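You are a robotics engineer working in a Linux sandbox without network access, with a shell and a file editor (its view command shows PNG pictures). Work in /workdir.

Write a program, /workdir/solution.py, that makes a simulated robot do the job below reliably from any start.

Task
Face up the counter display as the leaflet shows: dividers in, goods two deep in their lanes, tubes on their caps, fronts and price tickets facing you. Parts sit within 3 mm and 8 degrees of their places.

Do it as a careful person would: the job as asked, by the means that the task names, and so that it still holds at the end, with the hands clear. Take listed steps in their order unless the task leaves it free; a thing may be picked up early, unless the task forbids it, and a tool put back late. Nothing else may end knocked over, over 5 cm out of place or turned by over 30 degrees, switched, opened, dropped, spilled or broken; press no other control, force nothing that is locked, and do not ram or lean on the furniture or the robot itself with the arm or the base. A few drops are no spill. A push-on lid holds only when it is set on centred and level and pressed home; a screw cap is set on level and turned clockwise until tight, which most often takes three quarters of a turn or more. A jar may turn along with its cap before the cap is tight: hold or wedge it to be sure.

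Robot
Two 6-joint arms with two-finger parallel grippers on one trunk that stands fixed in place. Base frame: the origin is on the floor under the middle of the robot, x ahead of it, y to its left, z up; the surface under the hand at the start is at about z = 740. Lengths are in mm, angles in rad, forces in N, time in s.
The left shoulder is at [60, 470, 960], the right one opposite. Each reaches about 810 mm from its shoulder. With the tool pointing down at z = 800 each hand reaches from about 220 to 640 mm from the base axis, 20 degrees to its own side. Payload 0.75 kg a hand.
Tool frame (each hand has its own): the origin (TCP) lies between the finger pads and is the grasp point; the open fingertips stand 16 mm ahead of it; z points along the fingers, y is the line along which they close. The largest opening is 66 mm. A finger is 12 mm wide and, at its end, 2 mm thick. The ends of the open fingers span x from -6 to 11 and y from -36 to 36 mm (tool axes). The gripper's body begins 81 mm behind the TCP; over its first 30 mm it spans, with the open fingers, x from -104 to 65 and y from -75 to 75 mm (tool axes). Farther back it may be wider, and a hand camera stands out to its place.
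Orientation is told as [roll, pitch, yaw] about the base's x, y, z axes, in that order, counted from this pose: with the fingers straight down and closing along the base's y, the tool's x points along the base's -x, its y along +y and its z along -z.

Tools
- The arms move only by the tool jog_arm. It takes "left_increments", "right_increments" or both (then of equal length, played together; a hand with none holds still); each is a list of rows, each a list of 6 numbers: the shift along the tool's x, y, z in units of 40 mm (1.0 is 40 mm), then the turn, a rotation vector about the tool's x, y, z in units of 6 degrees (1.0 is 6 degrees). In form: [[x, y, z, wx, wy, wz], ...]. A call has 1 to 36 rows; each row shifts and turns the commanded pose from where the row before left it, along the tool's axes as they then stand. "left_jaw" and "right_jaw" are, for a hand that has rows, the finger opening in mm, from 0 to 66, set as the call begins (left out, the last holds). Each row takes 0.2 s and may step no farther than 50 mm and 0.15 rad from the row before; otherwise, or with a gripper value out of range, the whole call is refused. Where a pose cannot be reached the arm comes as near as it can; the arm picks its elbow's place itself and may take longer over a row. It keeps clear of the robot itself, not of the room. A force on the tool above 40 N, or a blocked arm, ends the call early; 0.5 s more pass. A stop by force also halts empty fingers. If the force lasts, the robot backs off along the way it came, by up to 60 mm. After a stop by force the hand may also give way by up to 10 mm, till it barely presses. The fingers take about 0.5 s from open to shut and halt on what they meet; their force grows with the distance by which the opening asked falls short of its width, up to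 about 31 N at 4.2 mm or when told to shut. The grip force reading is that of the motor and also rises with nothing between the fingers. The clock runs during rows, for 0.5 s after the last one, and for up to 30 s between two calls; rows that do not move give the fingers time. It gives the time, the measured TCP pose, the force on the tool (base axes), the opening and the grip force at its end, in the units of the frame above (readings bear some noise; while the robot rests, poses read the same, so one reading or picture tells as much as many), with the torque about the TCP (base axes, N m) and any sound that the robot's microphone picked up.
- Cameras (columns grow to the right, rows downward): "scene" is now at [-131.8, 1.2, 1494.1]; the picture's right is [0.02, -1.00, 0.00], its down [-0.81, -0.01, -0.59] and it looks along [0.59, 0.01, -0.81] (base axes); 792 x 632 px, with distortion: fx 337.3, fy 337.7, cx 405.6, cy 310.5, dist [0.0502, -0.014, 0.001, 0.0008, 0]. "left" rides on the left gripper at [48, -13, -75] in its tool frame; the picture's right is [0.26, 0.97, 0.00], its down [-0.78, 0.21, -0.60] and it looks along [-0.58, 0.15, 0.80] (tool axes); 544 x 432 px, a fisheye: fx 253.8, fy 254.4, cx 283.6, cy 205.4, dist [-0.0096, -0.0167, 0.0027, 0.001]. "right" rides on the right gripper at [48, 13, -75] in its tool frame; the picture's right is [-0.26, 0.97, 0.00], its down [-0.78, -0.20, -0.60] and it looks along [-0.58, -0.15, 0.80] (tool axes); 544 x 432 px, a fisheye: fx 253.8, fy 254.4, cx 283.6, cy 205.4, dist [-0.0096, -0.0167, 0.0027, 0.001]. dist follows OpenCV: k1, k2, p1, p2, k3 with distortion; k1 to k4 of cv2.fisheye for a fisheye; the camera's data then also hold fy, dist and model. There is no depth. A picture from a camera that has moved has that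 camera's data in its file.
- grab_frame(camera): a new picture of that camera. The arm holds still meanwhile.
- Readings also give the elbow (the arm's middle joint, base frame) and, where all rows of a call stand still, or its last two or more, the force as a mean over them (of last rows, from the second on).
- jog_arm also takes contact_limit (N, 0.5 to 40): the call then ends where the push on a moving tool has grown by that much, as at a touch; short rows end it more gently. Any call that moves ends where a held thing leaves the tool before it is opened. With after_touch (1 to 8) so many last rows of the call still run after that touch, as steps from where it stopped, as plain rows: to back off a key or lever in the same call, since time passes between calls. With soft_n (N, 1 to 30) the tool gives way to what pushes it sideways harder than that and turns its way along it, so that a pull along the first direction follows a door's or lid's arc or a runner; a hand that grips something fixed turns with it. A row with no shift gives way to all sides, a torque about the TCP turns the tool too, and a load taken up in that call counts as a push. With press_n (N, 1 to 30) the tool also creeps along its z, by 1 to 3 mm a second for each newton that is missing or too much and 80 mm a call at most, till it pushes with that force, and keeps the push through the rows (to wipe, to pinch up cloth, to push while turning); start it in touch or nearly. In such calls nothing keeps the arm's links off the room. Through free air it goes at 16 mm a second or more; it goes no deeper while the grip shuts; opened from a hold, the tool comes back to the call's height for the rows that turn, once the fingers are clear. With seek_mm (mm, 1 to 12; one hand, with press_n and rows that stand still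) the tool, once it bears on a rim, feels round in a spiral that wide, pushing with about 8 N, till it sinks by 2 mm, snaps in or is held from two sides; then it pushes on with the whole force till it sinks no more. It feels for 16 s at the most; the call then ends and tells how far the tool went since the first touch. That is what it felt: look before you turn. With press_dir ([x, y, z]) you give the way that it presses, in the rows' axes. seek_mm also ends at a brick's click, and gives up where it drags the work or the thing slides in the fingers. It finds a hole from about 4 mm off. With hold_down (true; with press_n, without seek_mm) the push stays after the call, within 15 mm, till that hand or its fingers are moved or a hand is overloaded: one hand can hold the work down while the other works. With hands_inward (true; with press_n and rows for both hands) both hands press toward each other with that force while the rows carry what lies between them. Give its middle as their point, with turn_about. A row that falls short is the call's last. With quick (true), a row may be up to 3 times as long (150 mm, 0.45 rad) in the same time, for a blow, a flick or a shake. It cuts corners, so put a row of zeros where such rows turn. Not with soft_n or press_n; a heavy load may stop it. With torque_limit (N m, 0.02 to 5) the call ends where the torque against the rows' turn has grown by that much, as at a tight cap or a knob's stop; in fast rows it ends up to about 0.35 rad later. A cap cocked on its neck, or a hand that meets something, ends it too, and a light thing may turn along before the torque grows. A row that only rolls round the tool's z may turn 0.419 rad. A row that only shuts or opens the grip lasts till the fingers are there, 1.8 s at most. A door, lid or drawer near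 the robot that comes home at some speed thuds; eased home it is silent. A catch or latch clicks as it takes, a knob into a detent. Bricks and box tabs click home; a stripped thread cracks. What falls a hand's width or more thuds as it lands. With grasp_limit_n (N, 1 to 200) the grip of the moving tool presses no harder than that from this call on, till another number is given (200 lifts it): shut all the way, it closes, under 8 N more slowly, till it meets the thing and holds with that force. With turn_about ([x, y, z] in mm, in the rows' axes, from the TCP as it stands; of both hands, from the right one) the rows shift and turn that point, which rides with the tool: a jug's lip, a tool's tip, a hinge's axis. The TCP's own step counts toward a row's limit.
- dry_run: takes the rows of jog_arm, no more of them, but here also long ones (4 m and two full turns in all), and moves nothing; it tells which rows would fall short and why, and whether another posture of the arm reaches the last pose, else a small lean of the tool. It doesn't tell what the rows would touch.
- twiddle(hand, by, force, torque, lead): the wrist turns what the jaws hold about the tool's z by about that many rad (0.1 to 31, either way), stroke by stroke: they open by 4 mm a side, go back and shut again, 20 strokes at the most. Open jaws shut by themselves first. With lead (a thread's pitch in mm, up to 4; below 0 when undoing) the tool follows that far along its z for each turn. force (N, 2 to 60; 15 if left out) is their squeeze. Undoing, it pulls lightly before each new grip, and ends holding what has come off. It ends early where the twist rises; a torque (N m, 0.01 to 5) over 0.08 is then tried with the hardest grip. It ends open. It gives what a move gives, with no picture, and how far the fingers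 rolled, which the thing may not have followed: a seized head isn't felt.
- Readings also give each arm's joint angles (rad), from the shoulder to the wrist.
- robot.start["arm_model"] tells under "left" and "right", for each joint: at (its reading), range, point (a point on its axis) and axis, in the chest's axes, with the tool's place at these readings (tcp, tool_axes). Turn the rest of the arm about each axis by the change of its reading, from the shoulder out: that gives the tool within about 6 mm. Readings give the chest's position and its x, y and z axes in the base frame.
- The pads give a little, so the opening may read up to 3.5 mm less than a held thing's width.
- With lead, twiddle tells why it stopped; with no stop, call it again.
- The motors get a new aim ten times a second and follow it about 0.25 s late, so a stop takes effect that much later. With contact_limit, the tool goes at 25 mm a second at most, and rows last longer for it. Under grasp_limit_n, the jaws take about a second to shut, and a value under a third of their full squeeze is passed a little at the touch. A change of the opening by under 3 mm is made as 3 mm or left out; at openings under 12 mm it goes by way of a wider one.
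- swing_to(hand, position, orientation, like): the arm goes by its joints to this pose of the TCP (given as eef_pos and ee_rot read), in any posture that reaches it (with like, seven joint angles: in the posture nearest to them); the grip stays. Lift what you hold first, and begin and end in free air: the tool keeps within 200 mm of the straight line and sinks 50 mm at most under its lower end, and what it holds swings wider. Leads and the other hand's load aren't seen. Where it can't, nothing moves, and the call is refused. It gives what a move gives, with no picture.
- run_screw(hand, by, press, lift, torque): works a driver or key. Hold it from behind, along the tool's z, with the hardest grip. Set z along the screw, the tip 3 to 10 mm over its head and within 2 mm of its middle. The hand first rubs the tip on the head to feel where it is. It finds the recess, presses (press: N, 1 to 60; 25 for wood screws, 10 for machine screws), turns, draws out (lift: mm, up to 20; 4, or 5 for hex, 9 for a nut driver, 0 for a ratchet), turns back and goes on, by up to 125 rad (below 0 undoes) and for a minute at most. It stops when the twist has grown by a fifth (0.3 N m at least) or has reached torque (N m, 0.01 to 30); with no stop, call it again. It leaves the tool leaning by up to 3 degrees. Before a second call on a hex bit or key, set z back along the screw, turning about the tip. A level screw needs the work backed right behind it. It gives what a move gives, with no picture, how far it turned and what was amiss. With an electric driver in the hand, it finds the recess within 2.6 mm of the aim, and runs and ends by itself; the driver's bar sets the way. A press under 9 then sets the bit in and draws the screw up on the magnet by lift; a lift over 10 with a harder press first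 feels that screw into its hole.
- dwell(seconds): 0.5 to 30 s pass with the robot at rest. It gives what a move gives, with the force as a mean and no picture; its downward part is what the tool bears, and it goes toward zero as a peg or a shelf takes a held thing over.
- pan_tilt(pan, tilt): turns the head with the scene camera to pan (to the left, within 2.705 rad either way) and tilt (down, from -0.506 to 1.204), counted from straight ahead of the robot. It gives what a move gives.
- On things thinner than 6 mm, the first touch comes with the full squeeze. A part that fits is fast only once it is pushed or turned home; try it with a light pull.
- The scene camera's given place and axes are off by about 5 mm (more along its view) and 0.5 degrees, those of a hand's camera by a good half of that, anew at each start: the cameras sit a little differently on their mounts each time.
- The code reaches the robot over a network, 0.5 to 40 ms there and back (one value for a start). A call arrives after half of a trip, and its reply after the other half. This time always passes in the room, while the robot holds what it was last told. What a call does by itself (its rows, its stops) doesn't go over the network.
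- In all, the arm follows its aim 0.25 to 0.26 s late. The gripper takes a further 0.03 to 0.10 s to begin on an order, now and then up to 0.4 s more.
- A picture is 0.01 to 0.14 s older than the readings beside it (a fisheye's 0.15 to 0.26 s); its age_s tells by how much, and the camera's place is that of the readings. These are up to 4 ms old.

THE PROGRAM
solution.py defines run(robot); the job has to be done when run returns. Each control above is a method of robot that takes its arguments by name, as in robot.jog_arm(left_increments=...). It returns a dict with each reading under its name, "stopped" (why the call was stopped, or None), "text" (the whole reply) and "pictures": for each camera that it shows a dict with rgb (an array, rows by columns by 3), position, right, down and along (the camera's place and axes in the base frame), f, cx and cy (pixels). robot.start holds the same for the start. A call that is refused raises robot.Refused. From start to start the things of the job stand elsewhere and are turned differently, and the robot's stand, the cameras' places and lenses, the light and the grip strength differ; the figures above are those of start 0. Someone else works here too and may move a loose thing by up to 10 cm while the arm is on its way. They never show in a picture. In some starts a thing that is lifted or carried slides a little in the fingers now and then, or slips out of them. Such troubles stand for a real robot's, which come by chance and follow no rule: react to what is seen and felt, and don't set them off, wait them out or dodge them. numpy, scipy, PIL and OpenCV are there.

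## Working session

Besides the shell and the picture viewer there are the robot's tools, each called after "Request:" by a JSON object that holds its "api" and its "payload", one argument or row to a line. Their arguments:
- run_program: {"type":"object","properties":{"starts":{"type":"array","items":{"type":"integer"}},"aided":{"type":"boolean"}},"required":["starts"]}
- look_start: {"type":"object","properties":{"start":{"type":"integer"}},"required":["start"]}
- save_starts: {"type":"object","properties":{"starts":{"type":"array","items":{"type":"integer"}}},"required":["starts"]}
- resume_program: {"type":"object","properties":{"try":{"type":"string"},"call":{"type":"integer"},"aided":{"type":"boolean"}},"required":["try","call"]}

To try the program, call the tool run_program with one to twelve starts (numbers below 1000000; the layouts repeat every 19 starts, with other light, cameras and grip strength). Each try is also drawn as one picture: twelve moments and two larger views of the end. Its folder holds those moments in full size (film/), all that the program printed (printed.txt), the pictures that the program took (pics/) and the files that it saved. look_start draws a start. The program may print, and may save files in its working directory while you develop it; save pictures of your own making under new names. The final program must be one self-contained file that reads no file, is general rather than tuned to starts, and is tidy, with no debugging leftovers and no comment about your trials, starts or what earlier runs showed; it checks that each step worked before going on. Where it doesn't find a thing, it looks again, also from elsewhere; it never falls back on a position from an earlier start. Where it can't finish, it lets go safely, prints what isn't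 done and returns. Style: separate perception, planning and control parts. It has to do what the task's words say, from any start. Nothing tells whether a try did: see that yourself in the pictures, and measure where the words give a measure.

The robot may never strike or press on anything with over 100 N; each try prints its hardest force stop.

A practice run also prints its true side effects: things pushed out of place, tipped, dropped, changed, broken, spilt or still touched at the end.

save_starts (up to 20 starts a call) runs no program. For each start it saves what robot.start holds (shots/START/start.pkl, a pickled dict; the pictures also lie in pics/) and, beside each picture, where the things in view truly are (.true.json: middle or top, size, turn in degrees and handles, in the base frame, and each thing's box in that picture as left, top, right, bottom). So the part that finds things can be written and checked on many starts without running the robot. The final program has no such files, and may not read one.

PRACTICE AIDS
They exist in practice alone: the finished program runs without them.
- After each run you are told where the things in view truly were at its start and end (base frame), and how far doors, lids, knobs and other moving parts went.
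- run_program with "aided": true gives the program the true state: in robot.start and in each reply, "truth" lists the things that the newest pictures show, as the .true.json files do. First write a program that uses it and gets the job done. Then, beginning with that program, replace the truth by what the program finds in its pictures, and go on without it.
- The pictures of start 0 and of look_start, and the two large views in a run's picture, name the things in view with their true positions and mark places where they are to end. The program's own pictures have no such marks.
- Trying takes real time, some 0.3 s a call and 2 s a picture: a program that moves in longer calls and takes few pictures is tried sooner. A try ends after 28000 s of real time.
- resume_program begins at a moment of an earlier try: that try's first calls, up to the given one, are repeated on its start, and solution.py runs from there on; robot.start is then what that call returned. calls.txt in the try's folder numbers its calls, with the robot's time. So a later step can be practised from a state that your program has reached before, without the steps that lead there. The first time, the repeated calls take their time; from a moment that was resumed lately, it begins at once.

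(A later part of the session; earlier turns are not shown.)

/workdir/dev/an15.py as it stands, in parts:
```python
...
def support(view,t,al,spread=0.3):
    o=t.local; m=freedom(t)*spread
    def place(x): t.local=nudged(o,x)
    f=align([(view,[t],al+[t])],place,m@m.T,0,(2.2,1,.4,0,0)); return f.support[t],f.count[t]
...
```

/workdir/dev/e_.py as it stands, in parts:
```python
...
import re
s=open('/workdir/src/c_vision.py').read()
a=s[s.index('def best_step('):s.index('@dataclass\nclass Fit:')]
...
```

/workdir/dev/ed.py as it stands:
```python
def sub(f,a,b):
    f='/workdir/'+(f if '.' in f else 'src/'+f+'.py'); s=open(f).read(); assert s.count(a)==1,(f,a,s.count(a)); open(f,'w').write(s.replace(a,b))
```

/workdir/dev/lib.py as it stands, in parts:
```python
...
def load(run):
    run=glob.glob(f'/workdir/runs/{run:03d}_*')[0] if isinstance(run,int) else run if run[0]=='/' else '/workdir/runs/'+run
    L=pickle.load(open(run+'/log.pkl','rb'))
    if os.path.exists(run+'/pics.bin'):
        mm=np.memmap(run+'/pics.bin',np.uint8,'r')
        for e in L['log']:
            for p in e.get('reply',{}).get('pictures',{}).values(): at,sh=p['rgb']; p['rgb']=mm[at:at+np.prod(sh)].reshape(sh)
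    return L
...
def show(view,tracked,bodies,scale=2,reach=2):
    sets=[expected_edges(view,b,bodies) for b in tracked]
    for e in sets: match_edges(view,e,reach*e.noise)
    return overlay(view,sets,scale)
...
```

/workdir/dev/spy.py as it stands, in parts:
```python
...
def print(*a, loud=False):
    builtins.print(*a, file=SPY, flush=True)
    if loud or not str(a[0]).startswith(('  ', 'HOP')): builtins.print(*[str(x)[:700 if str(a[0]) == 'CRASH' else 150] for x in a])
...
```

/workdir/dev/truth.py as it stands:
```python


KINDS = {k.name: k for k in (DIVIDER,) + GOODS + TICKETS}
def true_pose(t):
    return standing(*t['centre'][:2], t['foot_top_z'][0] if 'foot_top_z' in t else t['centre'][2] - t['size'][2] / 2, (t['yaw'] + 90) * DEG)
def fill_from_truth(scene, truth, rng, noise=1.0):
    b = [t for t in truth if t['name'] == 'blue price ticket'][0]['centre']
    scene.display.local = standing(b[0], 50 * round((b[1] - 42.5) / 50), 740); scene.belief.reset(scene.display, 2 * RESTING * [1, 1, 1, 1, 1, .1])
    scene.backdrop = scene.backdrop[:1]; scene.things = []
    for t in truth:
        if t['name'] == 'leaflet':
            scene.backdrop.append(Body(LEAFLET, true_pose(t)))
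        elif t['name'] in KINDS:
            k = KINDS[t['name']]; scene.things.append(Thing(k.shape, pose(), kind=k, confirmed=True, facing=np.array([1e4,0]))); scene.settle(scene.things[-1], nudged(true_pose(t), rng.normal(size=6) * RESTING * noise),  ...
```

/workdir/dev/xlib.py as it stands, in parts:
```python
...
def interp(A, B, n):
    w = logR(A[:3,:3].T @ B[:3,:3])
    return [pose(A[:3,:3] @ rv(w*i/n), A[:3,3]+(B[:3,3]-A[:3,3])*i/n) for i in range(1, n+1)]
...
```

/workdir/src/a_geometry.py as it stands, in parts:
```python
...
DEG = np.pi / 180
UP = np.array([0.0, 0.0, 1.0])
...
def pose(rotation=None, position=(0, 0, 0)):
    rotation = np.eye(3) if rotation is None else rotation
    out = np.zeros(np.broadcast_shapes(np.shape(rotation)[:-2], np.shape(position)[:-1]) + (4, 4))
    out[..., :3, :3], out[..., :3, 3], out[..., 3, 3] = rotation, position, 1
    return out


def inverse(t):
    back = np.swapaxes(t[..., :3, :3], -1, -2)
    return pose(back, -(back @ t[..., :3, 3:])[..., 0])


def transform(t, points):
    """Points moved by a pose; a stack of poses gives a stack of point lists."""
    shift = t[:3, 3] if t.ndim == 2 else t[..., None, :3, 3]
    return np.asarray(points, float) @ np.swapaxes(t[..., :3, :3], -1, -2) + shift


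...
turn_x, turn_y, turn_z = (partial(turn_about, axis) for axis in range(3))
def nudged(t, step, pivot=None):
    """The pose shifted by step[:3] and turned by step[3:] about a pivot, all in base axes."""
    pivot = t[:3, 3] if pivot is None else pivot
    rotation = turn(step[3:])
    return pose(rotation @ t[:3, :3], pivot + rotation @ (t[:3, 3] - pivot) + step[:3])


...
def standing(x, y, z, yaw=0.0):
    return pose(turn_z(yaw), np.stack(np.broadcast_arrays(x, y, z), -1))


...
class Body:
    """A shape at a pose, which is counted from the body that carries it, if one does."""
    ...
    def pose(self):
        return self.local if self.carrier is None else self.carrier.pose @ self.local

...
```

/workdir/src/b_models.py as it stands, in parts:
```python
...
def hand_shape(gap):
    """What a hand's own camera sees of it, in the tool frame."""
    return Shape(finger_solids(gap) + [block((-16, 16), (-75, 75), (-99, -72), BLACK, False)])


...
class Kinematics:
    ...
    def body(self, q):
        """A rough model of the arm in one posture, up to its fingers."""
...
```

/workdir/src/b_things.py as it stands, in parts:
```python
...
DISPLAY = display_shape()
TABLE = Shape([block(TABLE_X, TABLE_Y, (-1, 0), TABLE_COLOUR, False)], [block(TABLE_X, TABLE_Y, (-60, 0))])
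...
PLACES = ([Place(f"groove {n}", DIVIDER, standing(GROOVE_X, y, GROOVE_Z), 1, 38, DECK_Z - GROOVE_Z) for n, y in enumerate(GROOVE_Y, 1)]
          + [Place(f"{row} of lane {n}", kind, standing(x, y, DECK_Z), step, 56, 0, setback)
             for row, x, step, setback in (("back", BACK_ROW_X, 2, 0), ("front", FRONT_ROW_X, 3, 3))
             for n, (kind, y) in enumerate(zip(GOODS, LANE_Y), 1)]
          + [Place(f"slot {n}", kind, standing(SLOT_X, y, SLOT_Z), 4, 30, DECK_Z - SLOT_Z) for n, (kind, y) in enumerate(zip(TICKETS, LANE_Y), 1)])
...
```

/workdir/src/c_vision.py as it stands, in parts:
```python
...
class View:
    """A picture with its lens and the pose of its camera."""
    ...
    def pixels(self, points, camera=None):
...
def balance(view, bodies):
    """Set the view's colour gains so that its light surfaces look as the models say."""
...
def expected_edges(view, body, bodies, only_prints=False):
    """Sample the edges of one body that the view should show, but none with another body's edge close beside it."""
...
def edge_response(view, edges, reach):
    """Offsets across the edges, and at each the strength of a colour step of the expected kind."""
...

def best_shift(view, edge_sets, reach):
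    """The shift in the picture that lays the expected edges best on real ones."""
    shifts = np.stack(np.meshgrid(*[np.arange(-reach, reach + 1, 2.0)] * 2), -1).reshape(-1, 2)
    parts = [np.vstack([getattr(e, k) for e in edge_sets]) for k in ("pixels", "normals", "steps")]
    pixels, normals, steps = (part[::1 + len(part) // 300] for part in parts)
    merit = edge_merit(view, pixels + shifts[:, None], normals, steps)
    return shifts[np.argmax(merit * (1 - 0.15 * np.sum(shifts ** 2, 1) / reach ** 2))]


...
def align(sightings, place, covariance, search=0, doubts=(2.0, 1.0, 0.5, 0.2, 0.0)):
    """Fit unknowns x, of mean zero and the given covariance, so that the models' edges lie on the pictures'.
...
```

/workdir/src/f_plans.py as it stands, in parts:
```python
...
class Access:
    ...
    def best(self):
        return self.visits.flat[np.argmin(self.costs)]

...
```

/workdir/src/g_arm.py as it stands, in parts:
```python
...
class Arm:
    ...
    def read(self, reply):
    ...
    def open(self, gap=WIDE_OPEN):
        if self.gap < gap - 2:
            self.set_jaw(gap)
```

View /workdir/v/m1.png

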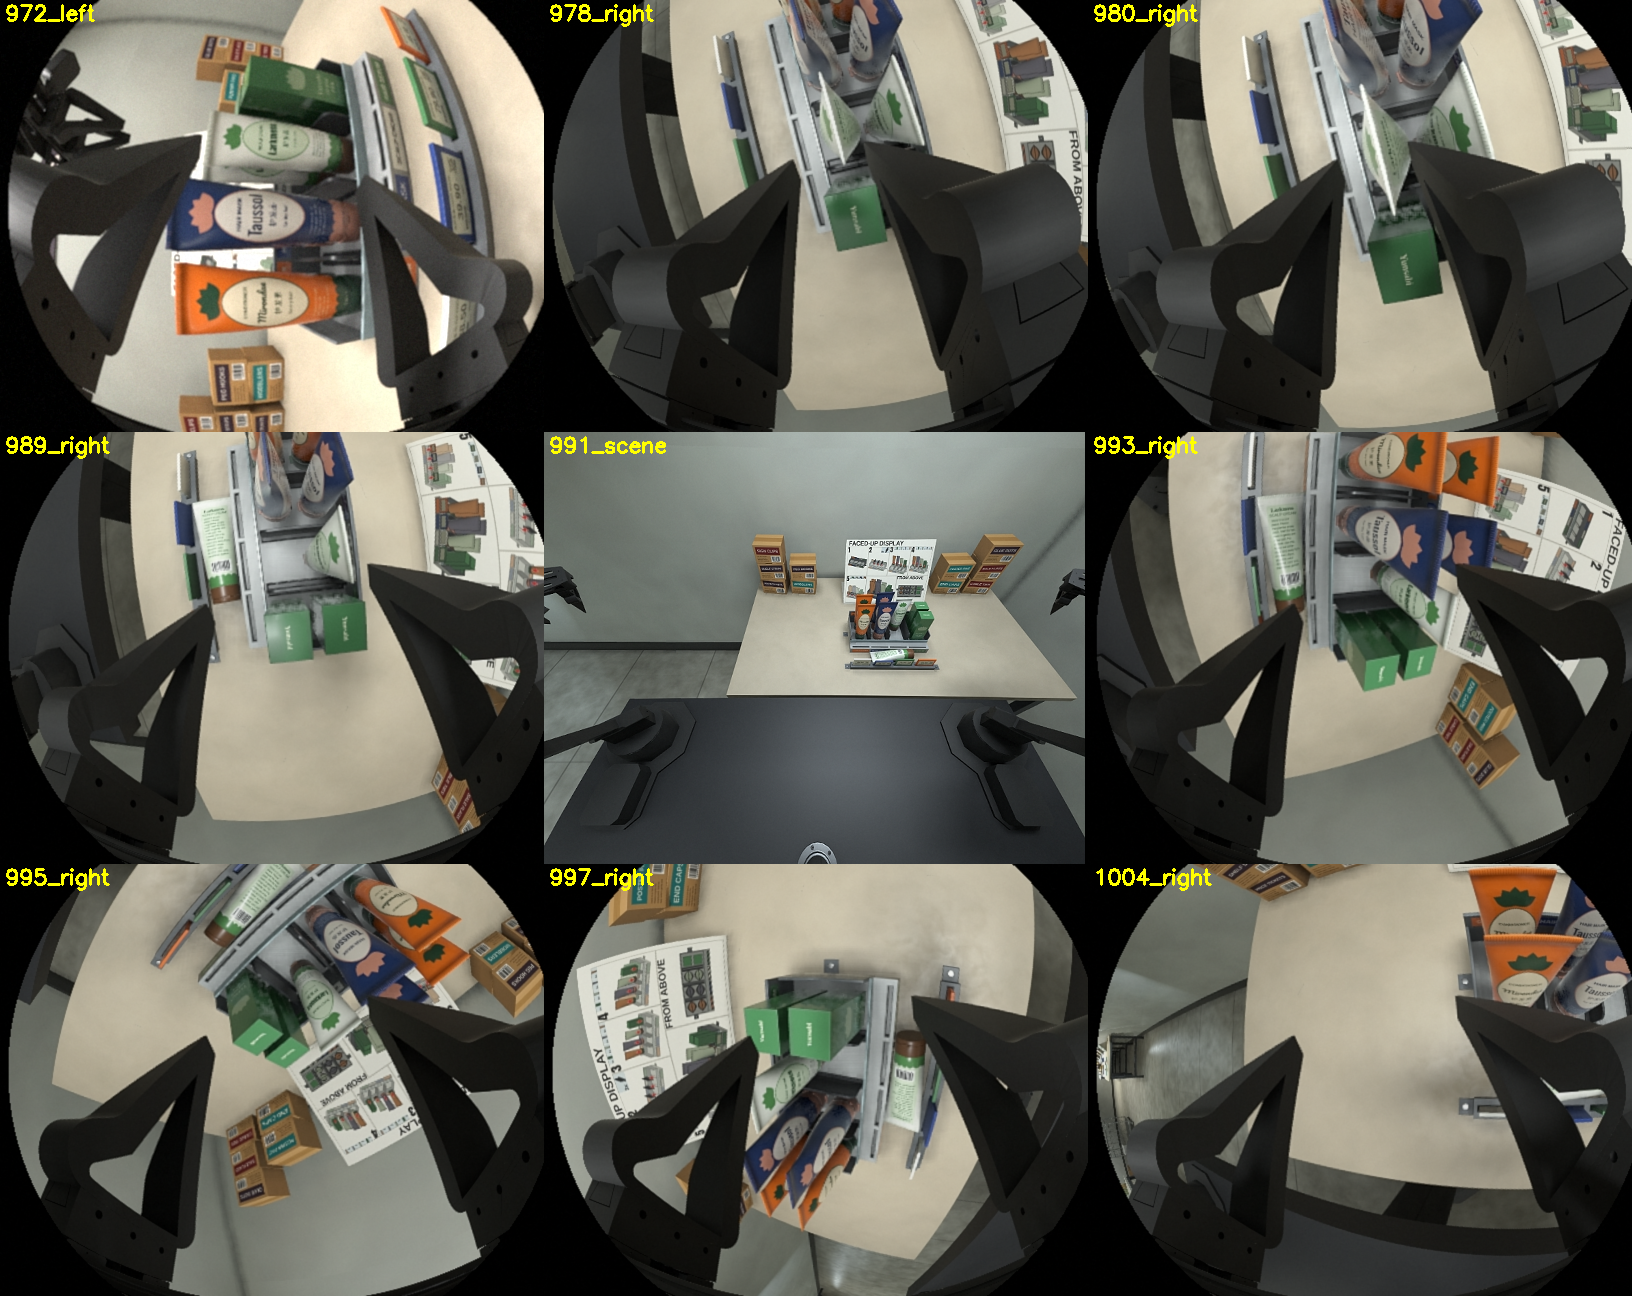

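View /workdir/v/m2.png

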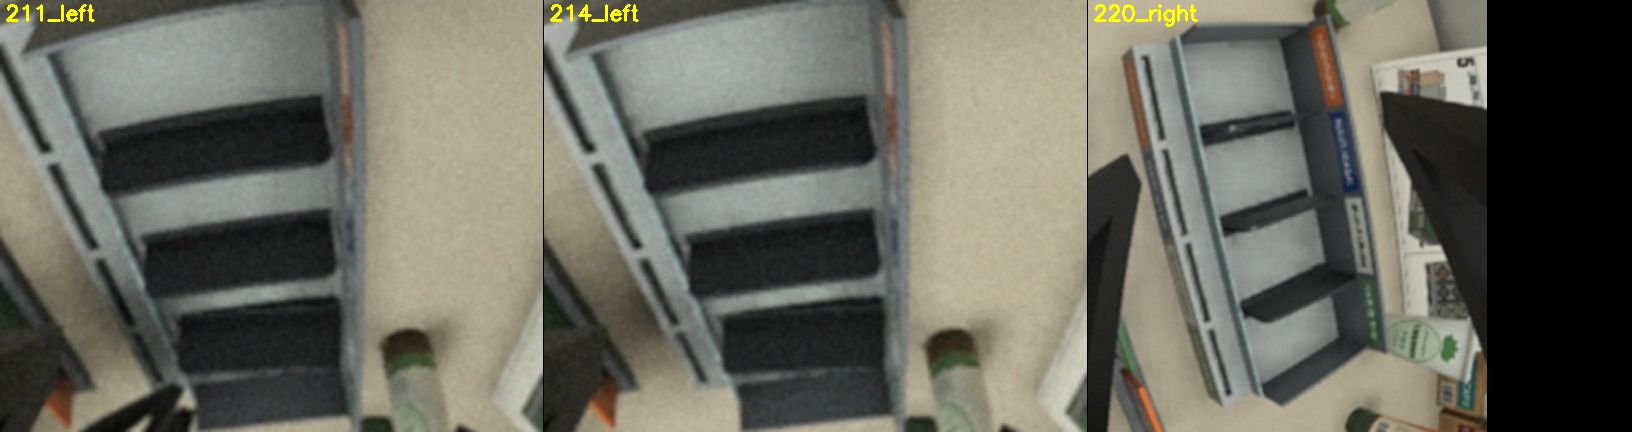

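```bash
cd /workdir; cat > dev/an44.py <<'EOF'
import sys; exec(open('/workdir/dev/lib.py').read())
run,x0,y0,a,b=sys.argv[1],*map(float,sys.argv[2:4]),*map(int,sys.argv[4:6])
D=Body(DISPLAY,standing(x0,y0,740))
def view_of(f):
    p=json.load(open(f[:-4]+'.json')); p['rgb']=cv2.imread(f)[:,:,::-1]; return View(p)
H=[pose()]+[pose(turn_y(-e*np.arcsin(10/110)),(2.5*e,0,5)) for e in (-1,1)]+[pose(None,(0,0,10))]
last=None
for f in sorted(glob.glob(f'/workdir/runs/{run}/pics/*.png'),key=lambda f:int(os.path.basename(f).split('_')[0])):
    n=int(os.path.basename(f).split('_')[0])
    if not a<=n<=b or 'scene' in f: continue
    v=view_of(f); c0=v.pose
    T=[Body(p.kind.shape,D.pose@p.local) for p in PLACES if p.step==1]
    if np.linalg.norm(T[1].centre-c0[:3,3])>480: continue
    if last is not None and min(np.linalg.norm(c0[:3,3]-l) for l in last)<15: continue
    last=(last or [])+[c0[:3,3]]
    al=[D,Body(TABLE,D.pose),Body(hand_shape(66),c0)]+T
    J=json.load(open(sorted(glob.glob('/workdir/start0/pics/000_'+f.split('_')[-1][:-4]+'.json'))[0]))
    sg=-1 if 'left' in f else 1
    mount=pose(np.c_[[-.26*sg,.97,0],[-.78,-.2*sg,-.6],[-.58,-.15*sg,.8]],(48,13*sg,-75)); al[2].local=c0@np.linalg.inv(mount)
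    balance(v,al); best=None
    if len(expected_edges(v,D,al).points)<80: continue
    for s in (50,25,0):
        def pl(x): v.pose=nudged(c0,x); al[2].local=v.pose@np.linalg.inv(mount)
        ft=align([(v,[D],al)],pl,np.diag(np.r_[12,12,12,.04,.04,.04]**2),s,(1,.6,.3,.15,.1,0,0))
        if best is None or ft.support[D]>best[0]: best=(ft.support[D],v.pose)
    c1=best[1]; v.pose=c1; al[2].local=v.pose@np.linalg.inv(mount)
    if best[0]<.5: continue
    s=''
    for t in T:
        t0=t.local; e=transform(inverse(t0),c1[:3,3])-[0,0,50]; r=[]; m=[]
        for h in H:
            def pl(x): t.local=nudged(t0@h,x)
            ft=align([(v,[t],al)],pl,np.diag(np.r_[1,.7,.3,.003,.003,.006]**2),0,(2,1,0)); r.append('%2.0f/%-3d'%(min(99,100*ft.support[t]),ft.count[t]))
        t.local=t0
        s+=' | y%4.0f el%3.0f '%(e[1],np.arctan2(e[2],abs(e[1]))/DEG)+' '.join(r)
    print(n,f.split('_')[-1][0],'D%.2f'%best[0],s,flush=True)
EOF
export OMP_NUM_THREADS=1 OPENBLAS_NUM_THREADS=1; (timeout 200 python dev/an44.py 039_start109 358 100 210 345 > /tmp/a0.txt 2>&1 & timeout 200 python dev/an44.py 039_start107 358 -100 170 320 > /tmp/a1.txt 2>&1; wait); cat /tmp/a0.txt; echo; cat /tmp/a1.txt
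```

```text
210 r D0.64  | y-175 el 36 89/68  30/74  20/66  32/116 | y -95 el 53 92/76  11/61  26/76   5/75  | y -15 el 83 70/75  78/71  70/80  74/77 
211 l D0.73  | y 182 el 52 99/45  34/49  23/39  35/65  | y 262 el 42 95/37  41/39  21/33  39/43  | y 342 el 34 72/32  43/36  63/40  43/60 
213 r D0.71  | y-174 el 44 91/58  25/58  20/63  36/81  | y -94 el 60 92/81  40/80  41/78  30/99  | y -14 el 85 75/57  68/44  72/68  73/57 
220 r D0.87  | y -13 el 87 71/52  77/58  71/51  73/56  | y  67 el 76 60/43  58/45  55/48  39/44  | y 147 el 62 61/43  50/43  60/43  50/57 
222 r D0.87  | y-163 el 59 66/44  48/44  42/45  30/56  | y -83 el 73 62/44  55/43  49/45  49/44  | y  -3 el 89 75/38  78/43  71/43  76/41 
241 r D0.74  | y-125 el 61 54/32  38/33  32/35  33/46  | y -45 el 79 52/31  55/34  55/39  43/34  | y  35 el 81 74/34  74/34  71/39  65/34 
273 l D0.76  | y-112 el 58 62/30  41/30  30/39  17/37  | y -32 el 80 78/91  74/82  57/91   8/61  | y  48 el 75 73/77  64/72  79/80  83/84 
275 l D0.64  | y-110 el 55 88/16  43/17  24/20  20/18  | y -30 el 79 78/94  73/94  59/95  48/67  | y  50 el 72 58/96  46/82  73/87  61/100
283 l D0.55  | y-108 el 64  0/0    0/0    0/0    0/0   | y -28 el 83 34/68  41/67  46/67  42/55  | y  52 el 77 27/60   5/68  23/69  19/56 
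284 r D0.66  | y-327 el 34 66/35  30/43  24/35  23/56  | y-247 el 41 75/40  26/40  22/39  41/50  | y-167 el 53 48/51  47/48  59/57  50/65 
287 l D0.64  | y-107 el 54  0/0    0/0    0/0   27/1   | y -27 el 79 46/107 35/105 43/109 33/76  | y  53 el 70 46/76  38/90  47/90  27/83 
325 r D0.80  | y-181 el 53 66/43  31/37  33/45  33/54  | y-101 el 67 64/41  49/39  43/43  41/58  | y -21 el 85 80/42  81/37  75/52  73/39 
339 l D0.51  | y 209 el 51 56/39  16/39  13/38  22/56  | y 289 el 42 33/34  17/35  24/31  21/38  | y 369 el 35  3/34   3/27   0/27   0/44 

172 r D0.66  | y -14 el 84 46/87  65/90  50/92  60/94  | y  66 el 62 90/64  29/66  28/80  42/102 | y 146 el 40 99/20  20/20  19/37  35/26 
176 r D0.69  | y -14 el 85 60/62  65/53  52/69  66/71  | y  66 el 68 87/56  30/62  44/62  56/77  | y 146 el 48 68/51  26/49  22/56   6/59 
181 r D0.78  | y  44 el 81 73/58  74/52  70/60  63/55  | y 124 el 66 62/46  55/45  47/45  45/59  | y 204 el 54 81/41  42/40  49/44  35/53 
184 r D0.79  | y-140 el 63 70/44  57/44  50/46  50/56  | y -60 el 78 61/45  61/46  60/51  61/46  | y  20 el 86 57/52  67/53  60/56  66/60 
201 r D0.83  | y-221 el 45 83/43  37/42  30/45  45/59  | y-141 el 58 83/53  50/56  56/62  49/76  | y -61 el 75 71/48  64/42  62/48  33/42 
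213 l D0.64  | y  14 el 85 45/67  64/93  41/66  67/95  | y  94 el 57 60/91  30/90  30/87  11/90  | y 174 el 40 71/28  23/25  23/36  22/28 
216 l D0.71  | y  33 el 78 67/80  64/82  52/87   3/64  | y 113 el 55 78/70  31/64  37/80   8/71  | y 193 el 40 81/33  21/32  18/40  27/47 
225 r D0.57  | y-201 el 52 50/41  16/40  26/42  20/56  | y-121 el 65 37/46  25/46  28/45  24/60  | y -41 el 81 25/50  24/37  25/38  28/39 
240 l D0.69  | y -10 el 88 69/44  83/46  69/46  72/45  | y  70 el 74 51/38  54/38  39/38  44/42  | y 150 el 59 51/36  38/38  33/41  34/49 
263 r D0.53  | y-153 el 58 52/63  38/60  35/60  31/82  | y -73 el 74 66/47  61/58  56/61  58/66  | y   7 el 88 58/29  59/29  66/29  58/30 
267 r D0.55  | y-178 el 58 52/57  39/52  38/57  34/72  | y -98 el 71 60/42  53/50  52/53  42/60  | y -18 el 86 51/58  31/58  33/50  43/51 
274 r D0.52  | y-210 el 41 16/46  21/48  18/49   6/71  | y-130 el 55  5/53  11/70   6/74  21/54  | y -50 el 75  0/62   1/75   4/77   3/64 
287 l D0.66  | y  29 el 83 68/34  68/43  56/37  54/34  | y 109 el 67 65/44  54/42  48/43  44/57  | y 189 el 53 51/42  29/36  40/45  36/56 
318 r D0.80  | y-164 el 53 94/31  40/46  58/42  28/59  | y -84 el 69 94/20  48/33  86/21  27/30  | y  -4 el 89 97/5   46/15  27/11  50/12 
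320 r D0.84  | y-160 el 46 99/16  25/34  41/28  13/33  | y -80 el 64 87/24  50/40  92/27  33/33  | y  -0 el 90 59/11  55/18  71/7   54/16 
```

```bash
cd /workdir; sed -e 's/(2.5\*e,0,5)/(3.5*e,0,5)/' -e 's/t0=t.local; e=/t0=t.local; ims=[]; e=/' dev/an44.py > /tmp/an44b.py; python - <<'EOF'
s=open('/tmp/an44b.py').read()
s=s.replace("r.append('%2.0f/%-3d'%(min(99,100*ft.support[t]),ft.count[t]))","r.append('%2.0f/%-3d'%(min(99,100*ft.support[t]),ft.count[t]))\n            if t is T[2] and n in (211,220,284):\n                im=show(v,[t],al,4); c=(v.pixels(t0[:3,3]+[0,0,30])*4).astype(int); im=np.pad(im,((300,300),(300,300),(0,0))); IM.append((255*(im[c[1]+100:c[1]+500,c[0]+100:c[0]+500]/255)**.6).astype(np.uint8))")
s=s.replace("last=None","last=None; IM=[]",1).replace("if not a<=n<=b","if n not in (211,220,284)")+"\ntile(IM,'a.png',4)\n"
open('/tmp/an44b.py','w').write(s)
EOF
python /tmp/an44b.py 039_start109 358 100 210 345
```

```text
211 l D0.73  | y 182 el 52 99/45  28/42  29/48  35/65  | y 262 el 42 95/37  27/33  25/40  39/43  | y 342 el 34 72/32  36/37  65/41  43/60 
220 r D0.87  | y -13 el 87 71/52  75/55  67/53  73/56  | y  67 el 76 60/43  56/40  56/49  39/44  | y 147 el 62 61/43  49/40  62/43  50/57 
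284 r D0.66  | y-327 el 34 66/35  22/41  29/37  23/56  | y-247 el 41 75/40  23/39  29/39  41/50  | y-167 el 53 48/51  43/47  61/58  50/65 
```

View /workdir/v/a.png

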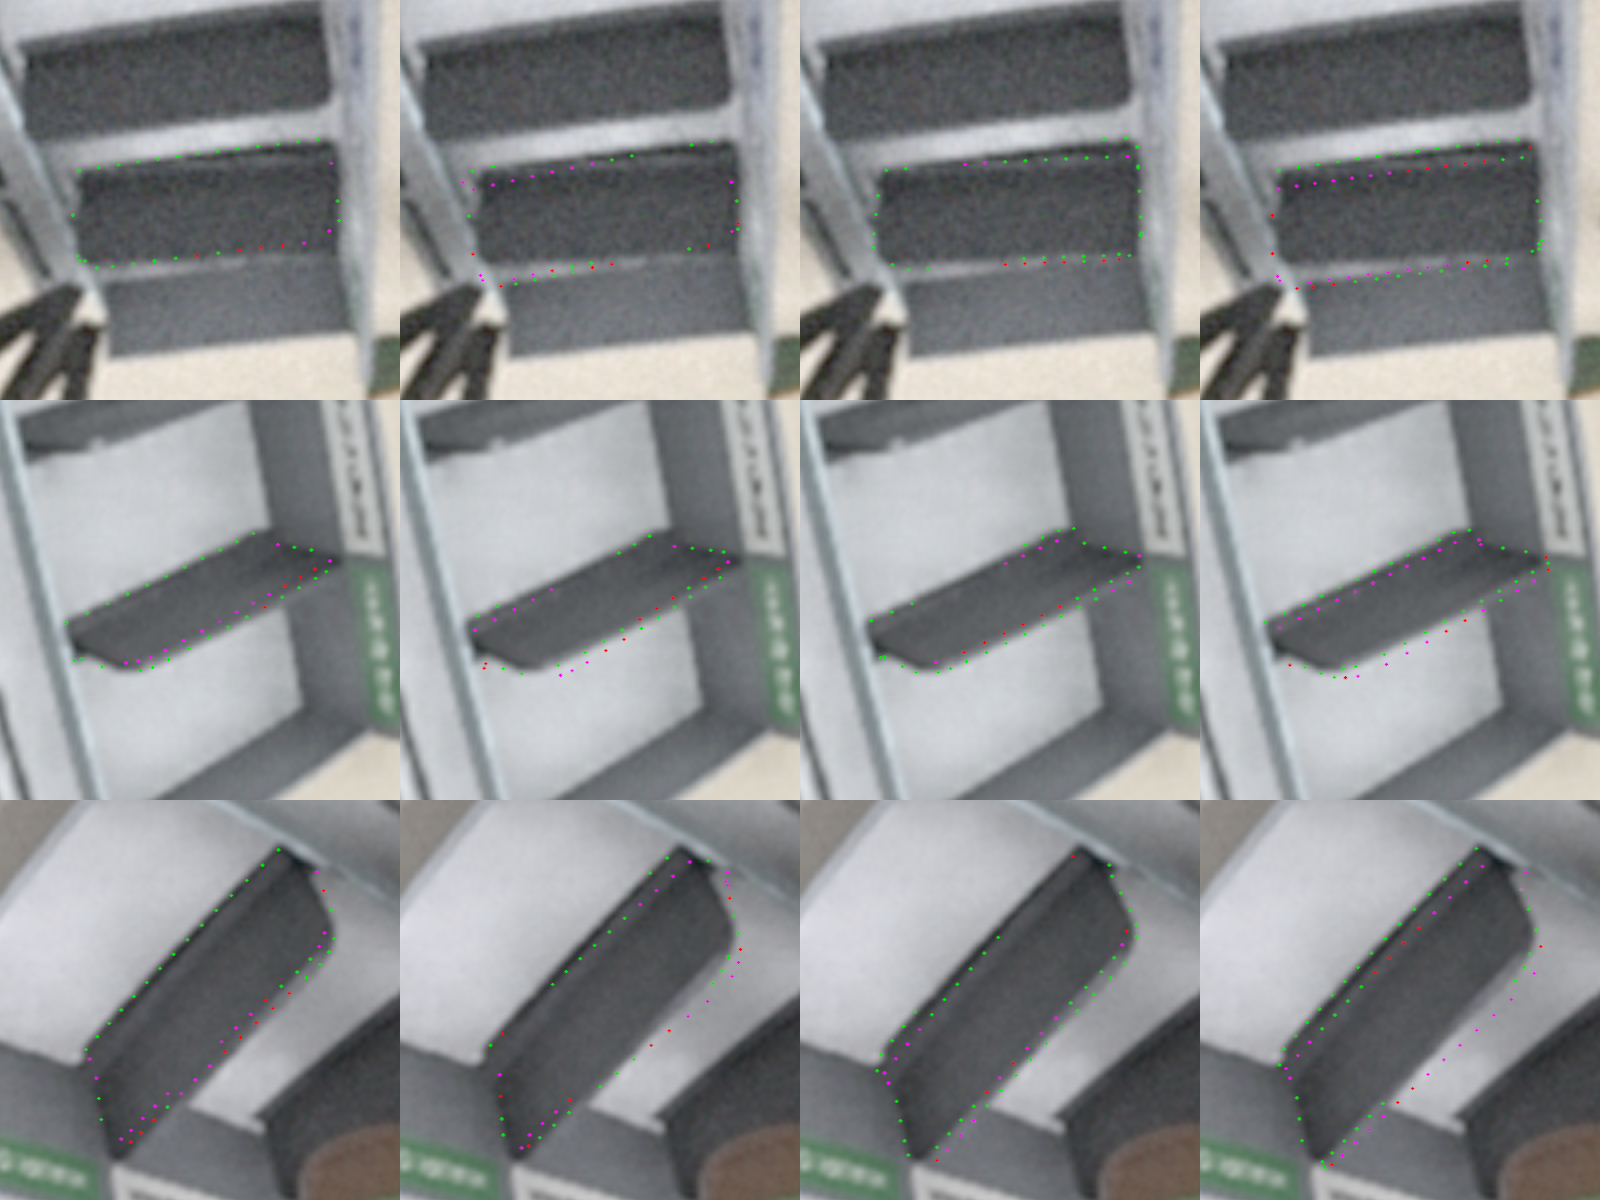

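```bash
cd /workdir; cat > /tmp/e.py <<'EOF'
from ed import sub
sub('c_vision', '''def best_shift(view, edge_sets, reach):''', '''def top_rises(view, body, bodies, trials):
    """By which of the trial heights each end of a blade's top edge lies higher than expected; None if the view cannot tell."""
    edges, half = expected_edges(view, body, bodies), body.shape.points[:, 0].max()
    per_mm = np.sum((view.pixels(transform(body.pose, edges.points + UP)) - edges.pixels) * edges.normals, 1)
    top = np.flatnonzero((edges.points[:, 2] > body.shape.points[:, 2].max() - 0.5) & (np.abs(per_mm) > 0.4)
                         & (np.linalg.norm(edges.steps, axis=1) > 50))
    if len(top) < 8 or np.ptp(edges.points[top, 0]) < half:
        return None
    offsets, strength = edge_response(view, edges, np.abs(per_mm[top]).max() * np.abs(trials).max())
    ends = np.array(list(itertools.product(trials, repeat=2)))
    merit = sum(np.interp(per_mm[i] * ends @ (0.5 + np.array([-0.5, 0.5]) * edges.points[i, 0] / half), offsets, strength[i])
                for i in top)
    return ends[np.argmax(merit)] if merit.max() > 0.3 * np.linalg.norm(edges.steps[top], axis=1).sum() else None


def best_shift(view, edge_sets, reach):''')
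EOF
PYTHONPATH=dev python /tmp/e.py; python - <<'EOF'
s=open('/workdir/dev/an44.py').read()
a=s.index("        for h in H:"); b=s.index("        t.local=t0\n")
s=s[:a]+"        q=top_rises(v,t,al,np.arange(-4,14.1,1)); r=['   --  ' if q is None else '%3.0f %3.0f'%tuple(q)]\n"+s[b:]
s=s.replace("for s in (50,25,0):","for s in (50,0):")
open('/workdir/dev/an45.py','w').write(s)
EOF
sed -i 's/per_mm\[i\] \* ends @ (0.5 + np.array(\[-0.5, 0.5\]) \* edges.points\[i, 0\] \/ half)/per_mm[i] * ends @ (1 + np.array([-1, 1]) * edges.points[i, 0] \/ half) \/ 2/' src/c_vision.py; grep -n "merit = sum" -A1 src/c_vision.py
export OMP_NUM_THREADS=1 OPENBLAS_NUM_THREADS=1; (timeout 200 python dev/an45.py 039_start109 358 100 210 345 > /tmp/a0.txt 2>&1 & timeout 200 python dev/an45.py 039_start107 358 -100 170 260 > /tmp/a1.txt 2>&1; wait); cat /tmp/a0.txt; echo; cat /tmp/a1.txt;  (timeout 200 python dev/an45.py 039_start106 408 -50 60 260 > /tmp/a0.txt 2>&1 & timeout 200 python dev/an45.py 039_start108 408 50 60 260 > /tmp/a1.txt 2>&1; wait); cat /tmp/a0.txt; echo; cat /tmp/a1.txt
```

```text
209:    merit = sum(np.interp(per_mm[i] * ends @ (1 + np.array([-1, 1]) * edges.points[i, 0] / half) / 2, offsets, strength[i])
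210-                for i in top)
210 r D0.64  | y-175 el 36   0  -2 | y -95 el 53   0  -2 | y -15 el 83    --  
211 l D0.73  | y 182 el 52   0  -1 | y 262 el 42  -1  -1 | y 342 el 34    --  
213 r D0.71  | y-174 el 44   0  -1 | y -94 el 60   0  -2 | y -14 el 85    --  
220 r D0.87  | y -13 el 87    --   | y  67 el 76    --   | y 147 el 62    --  
222 r D0.87  | y-163 el 59    --   | y -83 el 73    --   | y  -3 el 89    --  
241 r D0.74  | y-125 el 61    --   | y -45 el 79    --   | y  35 el 81    --  
273 l D0.76  | y-112 el 58    --   | y -32 el 80    --   | y  48 el 75    --  
275 l D0.64  | y-110 el 55    --   | y -30 el 79    --   | y  50 el 72  -1   9
283 l D0.55  | y-108 el 64    --   | y -28 el 83    --   | y  52 el 77    --  
284 r D0.66  | y-327 el 34  -2  -1 | y-247 el 41  -1  -3 | y-167 el 53   0   8
287 l D0.64  | y-107 el 54    --   | y -27 el 79    --   | y  53 el 70  -2   8
325 r D0.80  | y-181 el 53    --   | y-101 el 67    --   | y -21 el 85    --  
339 l D0.51  | y 209 el 51   0   0 | y 289 el 42    --   | y 369 el 35    --  

172 r D0.66  | y -14 el 84    --   | y  66 el 62    --   | y 146 el 40    --  
176 r D0.69  | y -14 el 85    --   | y  66 el 68   1  -2 | y 146 el 48   0   0
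181 r D0.78  | y  44 el 81    --   | y 124 el 66    --   | y 204 el 54    --  
184 r D0.78  | y-140 el 63    --   | y -60 el 78    --   | y  20 el 86    --  
201 r D0.83  | y-221 el 45   1  -3 | y-141 el 58   1   0 | y -61 el 75    --  
213 l D0.64  | y  14 el 85    --   | y  94 el 57  -1  -2 | y 174 el 40    --  
216 l D0.71  | y  33 el 78    --   | y 113 el 55   0  -1 | y 193 el 40    --  
225 r D0.57  | y-201 el 52   1   1 | y-121 el 65    --   | y -41 el 81    --  
240 l D0.69  | y -10 el 88    --   | y  70 el 74    --   | y 150 el 59    --  
60 l D0.70  | y 119 el 64    --   | y 199 el 51    --   | y 279 el 41    --  
70 r D0.51  | y-172 el 28    --   | y -92 el 45    --   | y -12 el 82    --  
79 r D0.69  | y-173 el 35    --   | y -93 el 53    --   | y -13 el 84    --  
83 r D0.71  | y-173 el 43    --   | y -93 el 60    --   | y -13 el 86    --  
94 l D0.56  | y 106 el 52    --   | y 186 el 36    --   | y 266 el 27    --  
109 l D0.53  | y  12 el 86    --   | y  92 el 61    --   | y 172 el 44    --  
110 r D0.68  | y-305 el 41    --   | y-225 el 49    --   | y-145 el 61  -1  -1
112 l D0.54  | y  12 el 84    --   | y  92 el 49    --   | y 172 el 32    --  
126 l D0.58  | y  11 el 82    --   | y  91 el 43    --   | y 171 el 27    --  
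131 l D0.65  | y  10 el 85    --   | y  90 el 53    --   | y 170 el 35   0  -2
134 l D0.64  | y   9 el 86    --   | y  89 el 59    --   | y 169 el 41  -1   0
144 r D0.52  | y-289 el 27    --   | y-209 el 35    --   | y-129 el 48    --  
146 r D0.58  | y-295 el 18    --   | y-215 el 24    --   | y-135 el 35    --  
170 r D0.56  | y-252 el 23    --   | y-172 el 32    --   | y -92 el 49    --  
173 r D0.61  | y-237 el 32    --   | y-157 el 43    --   | y -77 el 63    --  
181 r D0.58  | y-196 el 33    --   | y-116 el 48    --   | y -36 el 74    --  
183 r D0.53  | y-233 el 21    --   | y-153 el 30    --   | y -73 el 51    --  
193 r D0.57  | y -92 el 60    --   | y -12 el 86    --   | y  68 el 67    --  
196 r D0.68  | y -94 el 47    --   | y -14 el 82    --   | y  66 el 57    --  
205 r D0.66  | y -92 el 42    --   | y -12 el 82    --   | y  68 el 51    --  
209 r D0.68  | y -93 el 51    --   | y -13 el 83    --   | y  67 el 60    --  
212 r D0.67  | y -94 el 57  -1  -1 | y -14 el 85    --   | y  66 el 66   0  -2
219 r D0.88  | y -24 el 85    --   | y  56 el 78    --   | y 136 el 64    --  
221 r D0.85  | y-144 el 62    --   | y -64 el 77    --   | y  16 el 87    --  
240 l D0.76  | y  52 el 77    --   | y 132 el 59    --   | y 212 el 45    --  

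67 l D0.54  | y  12 el 86    --   | y  92 el 62    --   | y 172 el 45    --  
68 r D0.68  | y-278 el 44    --   | y-198 el 54    --   | y-118 el 67    --  
86 l D0.62  | y  14 el 83    --   | y  94 el 51    --   | y 174 el 34    --  
90 l D0.66  | y  14 el 85    --   | y  94 el 60    --   | y 174 el 43    --  
114 r D0.55  | y-170 el 44   0   0 | y -90 el 61    --   | y -10 el 87    --  
115 l D0.64  | y 164 el 58  -2  -2 | y 244 el 47    --   | y 324 el 39    --  
118 r D0.51  | y-173 el 31    --   | y -93 el 49    --   | y -13 el 83    --  
142 r D0.63  | y-173 el 35   0  -1 | y -93 el 52    --   | y -13 el 84    --  
145 r D0.70  | y-174 el 42   0   0 | y -94 el 59    --   | y -14 el 85    --  
155 l D0.63  | y 125 el 45    --   | y 205 el 32    --   | y 285 el 24    --  
157 l D0.52  | y  85 el 45    --   | y 165 el 27    --   | y 245 el 19    --  
168 l D0.57  | y -66 el 67    --   | y  14 el 85    --   | y  94 el 60    --  
169 r D0.60  | y-388 el 33    --   | y-308 el 39    --   | y-228 el 48  -2  -2
171 l D0.57  | y -88 el 51    --   | y  -8 el 86    --   | y  72 el 56    --  
181 l D0.56  | y -81 el 45    --   | y  -1 el 89    --   | y  79 el 46    --  
188 l D0.72  | y -64 el 66    --   | y  16 el 84    --   | y  96 el 57    --  
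194 l D0.85  | y  63 el 76    --   | y 143 el 60   1   0 | y 223 el 48   0  -1
196 l D0.84  | y-138 el 63    --   | y -58 el 78    --   | y  22 el 85    --  
201 l D0.65  | y 220 el 32    --   | y 300 el 24    --   | y 380 el 20    --  
203 l D0.60  | y 192 el 30    --   | y 272 el 22    --   | y 352 el 17    --  
212 l D0.59  | y -31 el 81    --   | y  49 el 77    --   | y 129 el 58    --  
213 r D0.62  | y-304 el 42  -1  -2 | y-224 el 51  -2  -3 | y-144 el 62    --  
226 l D0.78  | y -28 el 79    --   | y  52 el 70   0   0 | y 132 el 48    --  
229 l D0.81  | y -27 el 81    --   | y  53 el 72   1   1 | y 133 el 51    --  
240 r D0.83  | y-443 el 25    --   | y-363 el 30    --   | y-283 el 36    --  
```

```bash
cd /workdir; python - <<'EOF'
s=open('/workdir/dev/an45.py').read()
s=s.replace("last=None\n",'''last=None
def diag(view, body, bodies, trials):
    edges, half = expected_edges(view, body, bodies), 55
    per_mm = np.sum((view.pixels(transform(body.pose, edges.points + UP)) - edges.pixels) * edges.normals, 1)
    side=np.sign(transform(inverse(body.pose),view.pose[:3,3])[1])
    top = np.flatnonzero((edges.points[:, 2] > 54.5)&(edges.points[:,1]*side<0))
    if len(top)<3: return '--'+' '*28
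    offsets, strength = edge_response(view, edges, np.abs(per_mm[top]).max() * np.abs(trials).max())
    ends = np.array(list(itertools.product(trials, repeat=2)))
    merit = sum(np.interp(per_mm[i] * ends @ (1 + np.array([-1, 1]) * edges.points[i, 0] / half) / 2, offsets, strength[i]) for i in top)
    st=np.linalg.norm(edges.steps[top],axis=1)
    return 'n%2d/%2d w%2.0f pm%.2f m%.2f %3.0f %3.0f'%(len(top),(st>50).sum(),np.ptp(edges.points[top,0]),np.abs(per_mm[top]).mean(),merit.max()/st.sum(),*ends[np.argmax(merit)])
''',1).replace("q=top_rises(v,t,al,np.arange(-4,14.1,1)); r=['   --  ' if q is None else '%3.0f %3.0f'%tuple(q)]","r=[diag(v,t,al,np.arange(-4,14.1,1))]")
open('/workdir/dev/an46.py','w').write(s)
EOF
export OMP_NUM_THREADS=1 OPENBLAS_NUM_THREADS=1; (timeout 200 python dev/an46.py 039_start109 358 100 210 290 > /tmp/a0.txt 2>&1 & timeout 200 python dev/an46.py 039_start107 358 -100 170 230 > /tmp/a1.txt 2>&1; wait); cat /tmp/a0.txt; echo; cat /tmp/a1.txt;  (timeout 200 python dev/an46.py 039_start106 408 -50 205 260 > /tmp/a0.txt 2>&1 & timeout 200 python dev/an46.py 039_start108 408 50 185 215 > /tmp/a1.txt 2>&1; wait); cat /tmp/a0.txt; echo; cat /tmp/a1.txt
```

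```text
210 r D0.64  | y-175 el 36 n23/18 w90 pm0.90 m0.56   0  -2 | y -95 el 53 n27/21 w91 pm0.96 m0.76   0  -2 | y -15 el 83 n 7/ 1 w19 pm0.25 m0.43  13   9
211 l D0.73  | y 182 el 52 n18/17 w91 pm0.54 m0.66  -1  -1 | y 262 el 42 n12/12 w80 pm0.55 m0.63  -1  -1 | y 342 el 34 n11/10 w85 pm0.51 m0.32  -1   5
213 r D0.71  | y-174 el 44 n19/15 w91 pm0.73 m0.64   0  -1 | y -94 el 60 n21/17 w87 pm0.65 m0.73   0  -2 | y -14 el 85 n 5/ 0 w17 pm0.14 m1.11  10  11
220 r D0.87  | y -13 el 87 n 4/ 0 w26 pm0.04 m0.57   0   0 | y  67 el 76 n10/ 6 w84 pm0.18 m0.58   0   0 | y 147 el 62 n11/ 7 w91 pm0.32 m0.65   0   1
222 r D0.87  | y-163 el 59 n11/ 7 w91 pm0.35 m0.75  -1  -3 | y -83 el 73 n12/ 8 w91 pm0.22 m0.69  -2  -3 | y  -3 el 89 n 4/ 0 w24 pm0.01 m0.83  14  14
241 r D0.74  | y-125 el 61 n 7/ 3 w75 pm0.31 m0.37  -2   2 | y -45 el 79 n 8/ 4 w83 pm0.13 m0.27   0   0 | y  35 el 81 n 7/ 3 w75 pm0.11 m0.50   4   6
273 l D0.76  | y-112 el 58 n10/ 7 w39 pm0.57 m0.56   1  -2 | y -32 el 80 n23/19 w91 pm0.24 m0.53   0  -4 | y  48 el 75 n22/18 w90 pm0.35 m0.46   0   8
275 l D0.64  | y-110 el 55 n 5/ 2 w15 pm0.74 m0.68   0  -1 | y -30 el 79 n28/26 w90 pm0.34 m0.55  -1  -4 | y  50 el 72 n28/25 w90 pm0.52 m0.57  -1   9
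283 l D0.55  | y-108 el 64 --                             | y -28 el 83 n21/19 w91 pm0.16 m0.51  14  13 | y  52 el 77 n20/19 w87 pm0.28 m0.16  -4  14
284 r D0.66  | y-327 el 34 n11/ 8 w85 pm0.52 m0.68  -1  -3 | y-247 el 41 n12/ 9 w85 pm0.54 m0.53  -1  -3 | y-167 el 53 n14/10 w91 pm0.51 m0.48   2   5
287 l D0.64  | y-107 el 54 --                             | y -27 el 79 n33/32 w90 pm0.36 m0.40  -1  -3 | y  53 el 70 n30/29 w90 pm0.61 m0.49  -2   8

172 r D0.66  | y -14 el 84 n 4/ 1 w 8 pm0.27 m0.52   1   2 | y  66 el 62 n24/21 w62 pm0.88 m0.98   0  -2 | y 146 el 40 n13/13 w39 pm0.94 m1.17   0   0
176 r D0.69  | y -14 el 85 n 4/ 1 w11 pm0.16 m0.35   4   3 | y  66 el 68 n23/20 w77 pm0.57 m0.90   1  -2 | y 146 el 48 n23/20 w87 pm0.75 m1.12   0   0
181 r D0.78  | y  44 el 81 n12/10 w85 pm0.12 m0.59   0   0 | y 124 el 66 n12/ 9 w91 pm0.29 m0.72  -1  -2 | y 204 el 54 n11/ 9 w85 pm0.38 m0.84   0   0
184 r D0.78  | y-140 el 63 n11/ 8 w85 pm0.31 m0.83   0   0 | y -60 el 78 n12/ 8 w91 pm0.16 m0.70   0   0 | y  20 el 86 n 3/ 0 w17 pm0.06 m0.67  14  -4
201 r D0.83  | y-221 el 45 n14/12 w86 pm0.56 m0.43   1  -3 | y-141 el 58 n16/13 w86 pm0.49 m0.78   1   0 | y -61 el 75 n15/12 w76 pm0.27 m0.88   0   0
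213 l D0.64  | y  14 el 85 n 5/ 1 w13 pm0.17 m0.32   1  -4 | y  94 el 57 n26/22 w90 pm0.79 m0.66  -1  -2 | y 174 el 40 n 9/ 6 w41 pm0.83 m0.73   0  -1
216 l D0.71  | y  33 el 78 n23/19 w87 pm0.30 m0.36   0   0 | y 113 el 55 n21/16 w90 pm0.70 m0.71   0  -1 | y 193 el 40 n15/11 w76 pm0.73 m0.64   0   0
225 r D0.57  | y-201 el 52 n14/12 w86 pm0.44 m0.48   1   1 | y-121 el 65 n12/12 w72 pm0.36 m0.19   1   3 | y -41 el 81 n10/10 w55 pm0.15 m0.07   6  14
205 r D0.66  | y -92 el 42 n19/13 w46 pm1.47 m0.89  -1  -1 | y -12 el 82 n53/44 w91 pm0.55 m0.25   4   5 | y  68 el 51 n24/17 w49 pm1.43 m1.23   0  -1
209 r D0.68  | y -93 el 51 n20/14 w63 pm1.05 m1.02  -1  -1 | y -13 el 83 n 8/ 1 w19 pm0.27 m0.46  11   1 | y  67 el 60 n27/20 w72 pm0.93 m1.12   0  -1
212 r D0.67  | y -94 el 57 n21/15 w79 pm0.75 m0.98  -1  -1 | y -14 el 85 n 6/ 0 w19 pm0.16 m0.64  10   2 | y  66 el 66 n25/20 w86 pm0.62 m0.98   0  -2
219 r D0.88  | y -24 el 85 n 3/ 0 w17 pm0.07 m0.96  -4  -4 | y  56 el 78 n12/ 8 w91 pm0.16 m0.67  -3  -3 | y 136 el 64 n10/ 7 w84 pm0.32 m0.77  -1  -2
221 r D0.85  | y-144 el 62 n11/ 8 w85 pm0.34 m0.77  -2  -1 | y -64 el 77 n12/ 8 w91 pm0.18 m0.70   3   0 | y  16 el 87 n 3/ 0 w16 pm0.05 m0.48  -4  -4
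240 l D0.76  | y  52 el 77 n12/ 7 w91 pm0.21 m0.55   0   0 | y 132 el 59 n11/ 7 w85 pm0.41 m0.45  -2  -1 | y 212 el 45 n11/ 7 w85 pm0.49 m0.25  -1  -1

186 r D0.59  | y-390 el 33 n10/ 9 w84 pm0.46 m0.21  -2  -1 | y-310 el 39 n11/10 w91 pm0.50 m0.62  -2  -2 | y-230 el 48 n14/12 w86 pm0.51 m0.59  -2  -2
188 l D0.72  | y -64 el 66 n21/16 w67 pm0.62 m0.79   0   0 | y  16 el 84 n 6/ 1 w17 pm0.20 m0.38   9   4 | y  96 el 57 n17/12 w58 pm0.77 m0.83   0   0
194 l D0.85  | y  63 el 76 n17/14 w91 pm0.23 m0.53   1  -4 | y 143 el 60 n14/12 w81 pm0.42 m0.66   0   0 | y 223 el 48 n13/10 w86 pm0.49 m0.82   0  -1
196 l D0.84  | y-138 el 63 n11/ 8 w91 pm0.35 m0.73  -1  -2 | y -58 el 78 n13/ 9 w91 pm0.17 m0.61  -3  -3 | y  22 el 85 n 4/ 0 w22 pm0.07 m0.45   0   0
201 l D0.65  | y 220 el 32 n 5/ 0 w21 pm0.76 m2.24  -4  -3 | y 300 el 24 n 4/ 0 w18 pm0.64 m0.67  -4  -2 | y 380 el 20 n13/ 0 w86 pm0.56 m0.53  -2  -2
203 l D0.60  | y 192 el 30 n22/ 0 w91 pm0.96 m0.89   0  -1 | y 272 el 22 n 3/ 0 w10 pm0.75 m0.80  -2  -2 | y 352 el 17 n14/ 0 w86 pm0.62 m0.64  -2  -2
212 l D0.59  | y -31 el 81 n22/20 w91 pm0.20 m0.43  -2  -4 | y  49 el 77 n22/20 w90 pm0.29 m0.23   5  12 | y 129 el 58 --                            
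213 r D0.62  | y-304 el 42 n11/ 8 w91 pm0.44 m0.39  -1  -4 | y-224 el 51 n12/ 9 w91 pm0.42 m0.48  -1  -4 | y-144 el 62 n11/ 9 w79 pm0.35 m0.57  -2  -4
```

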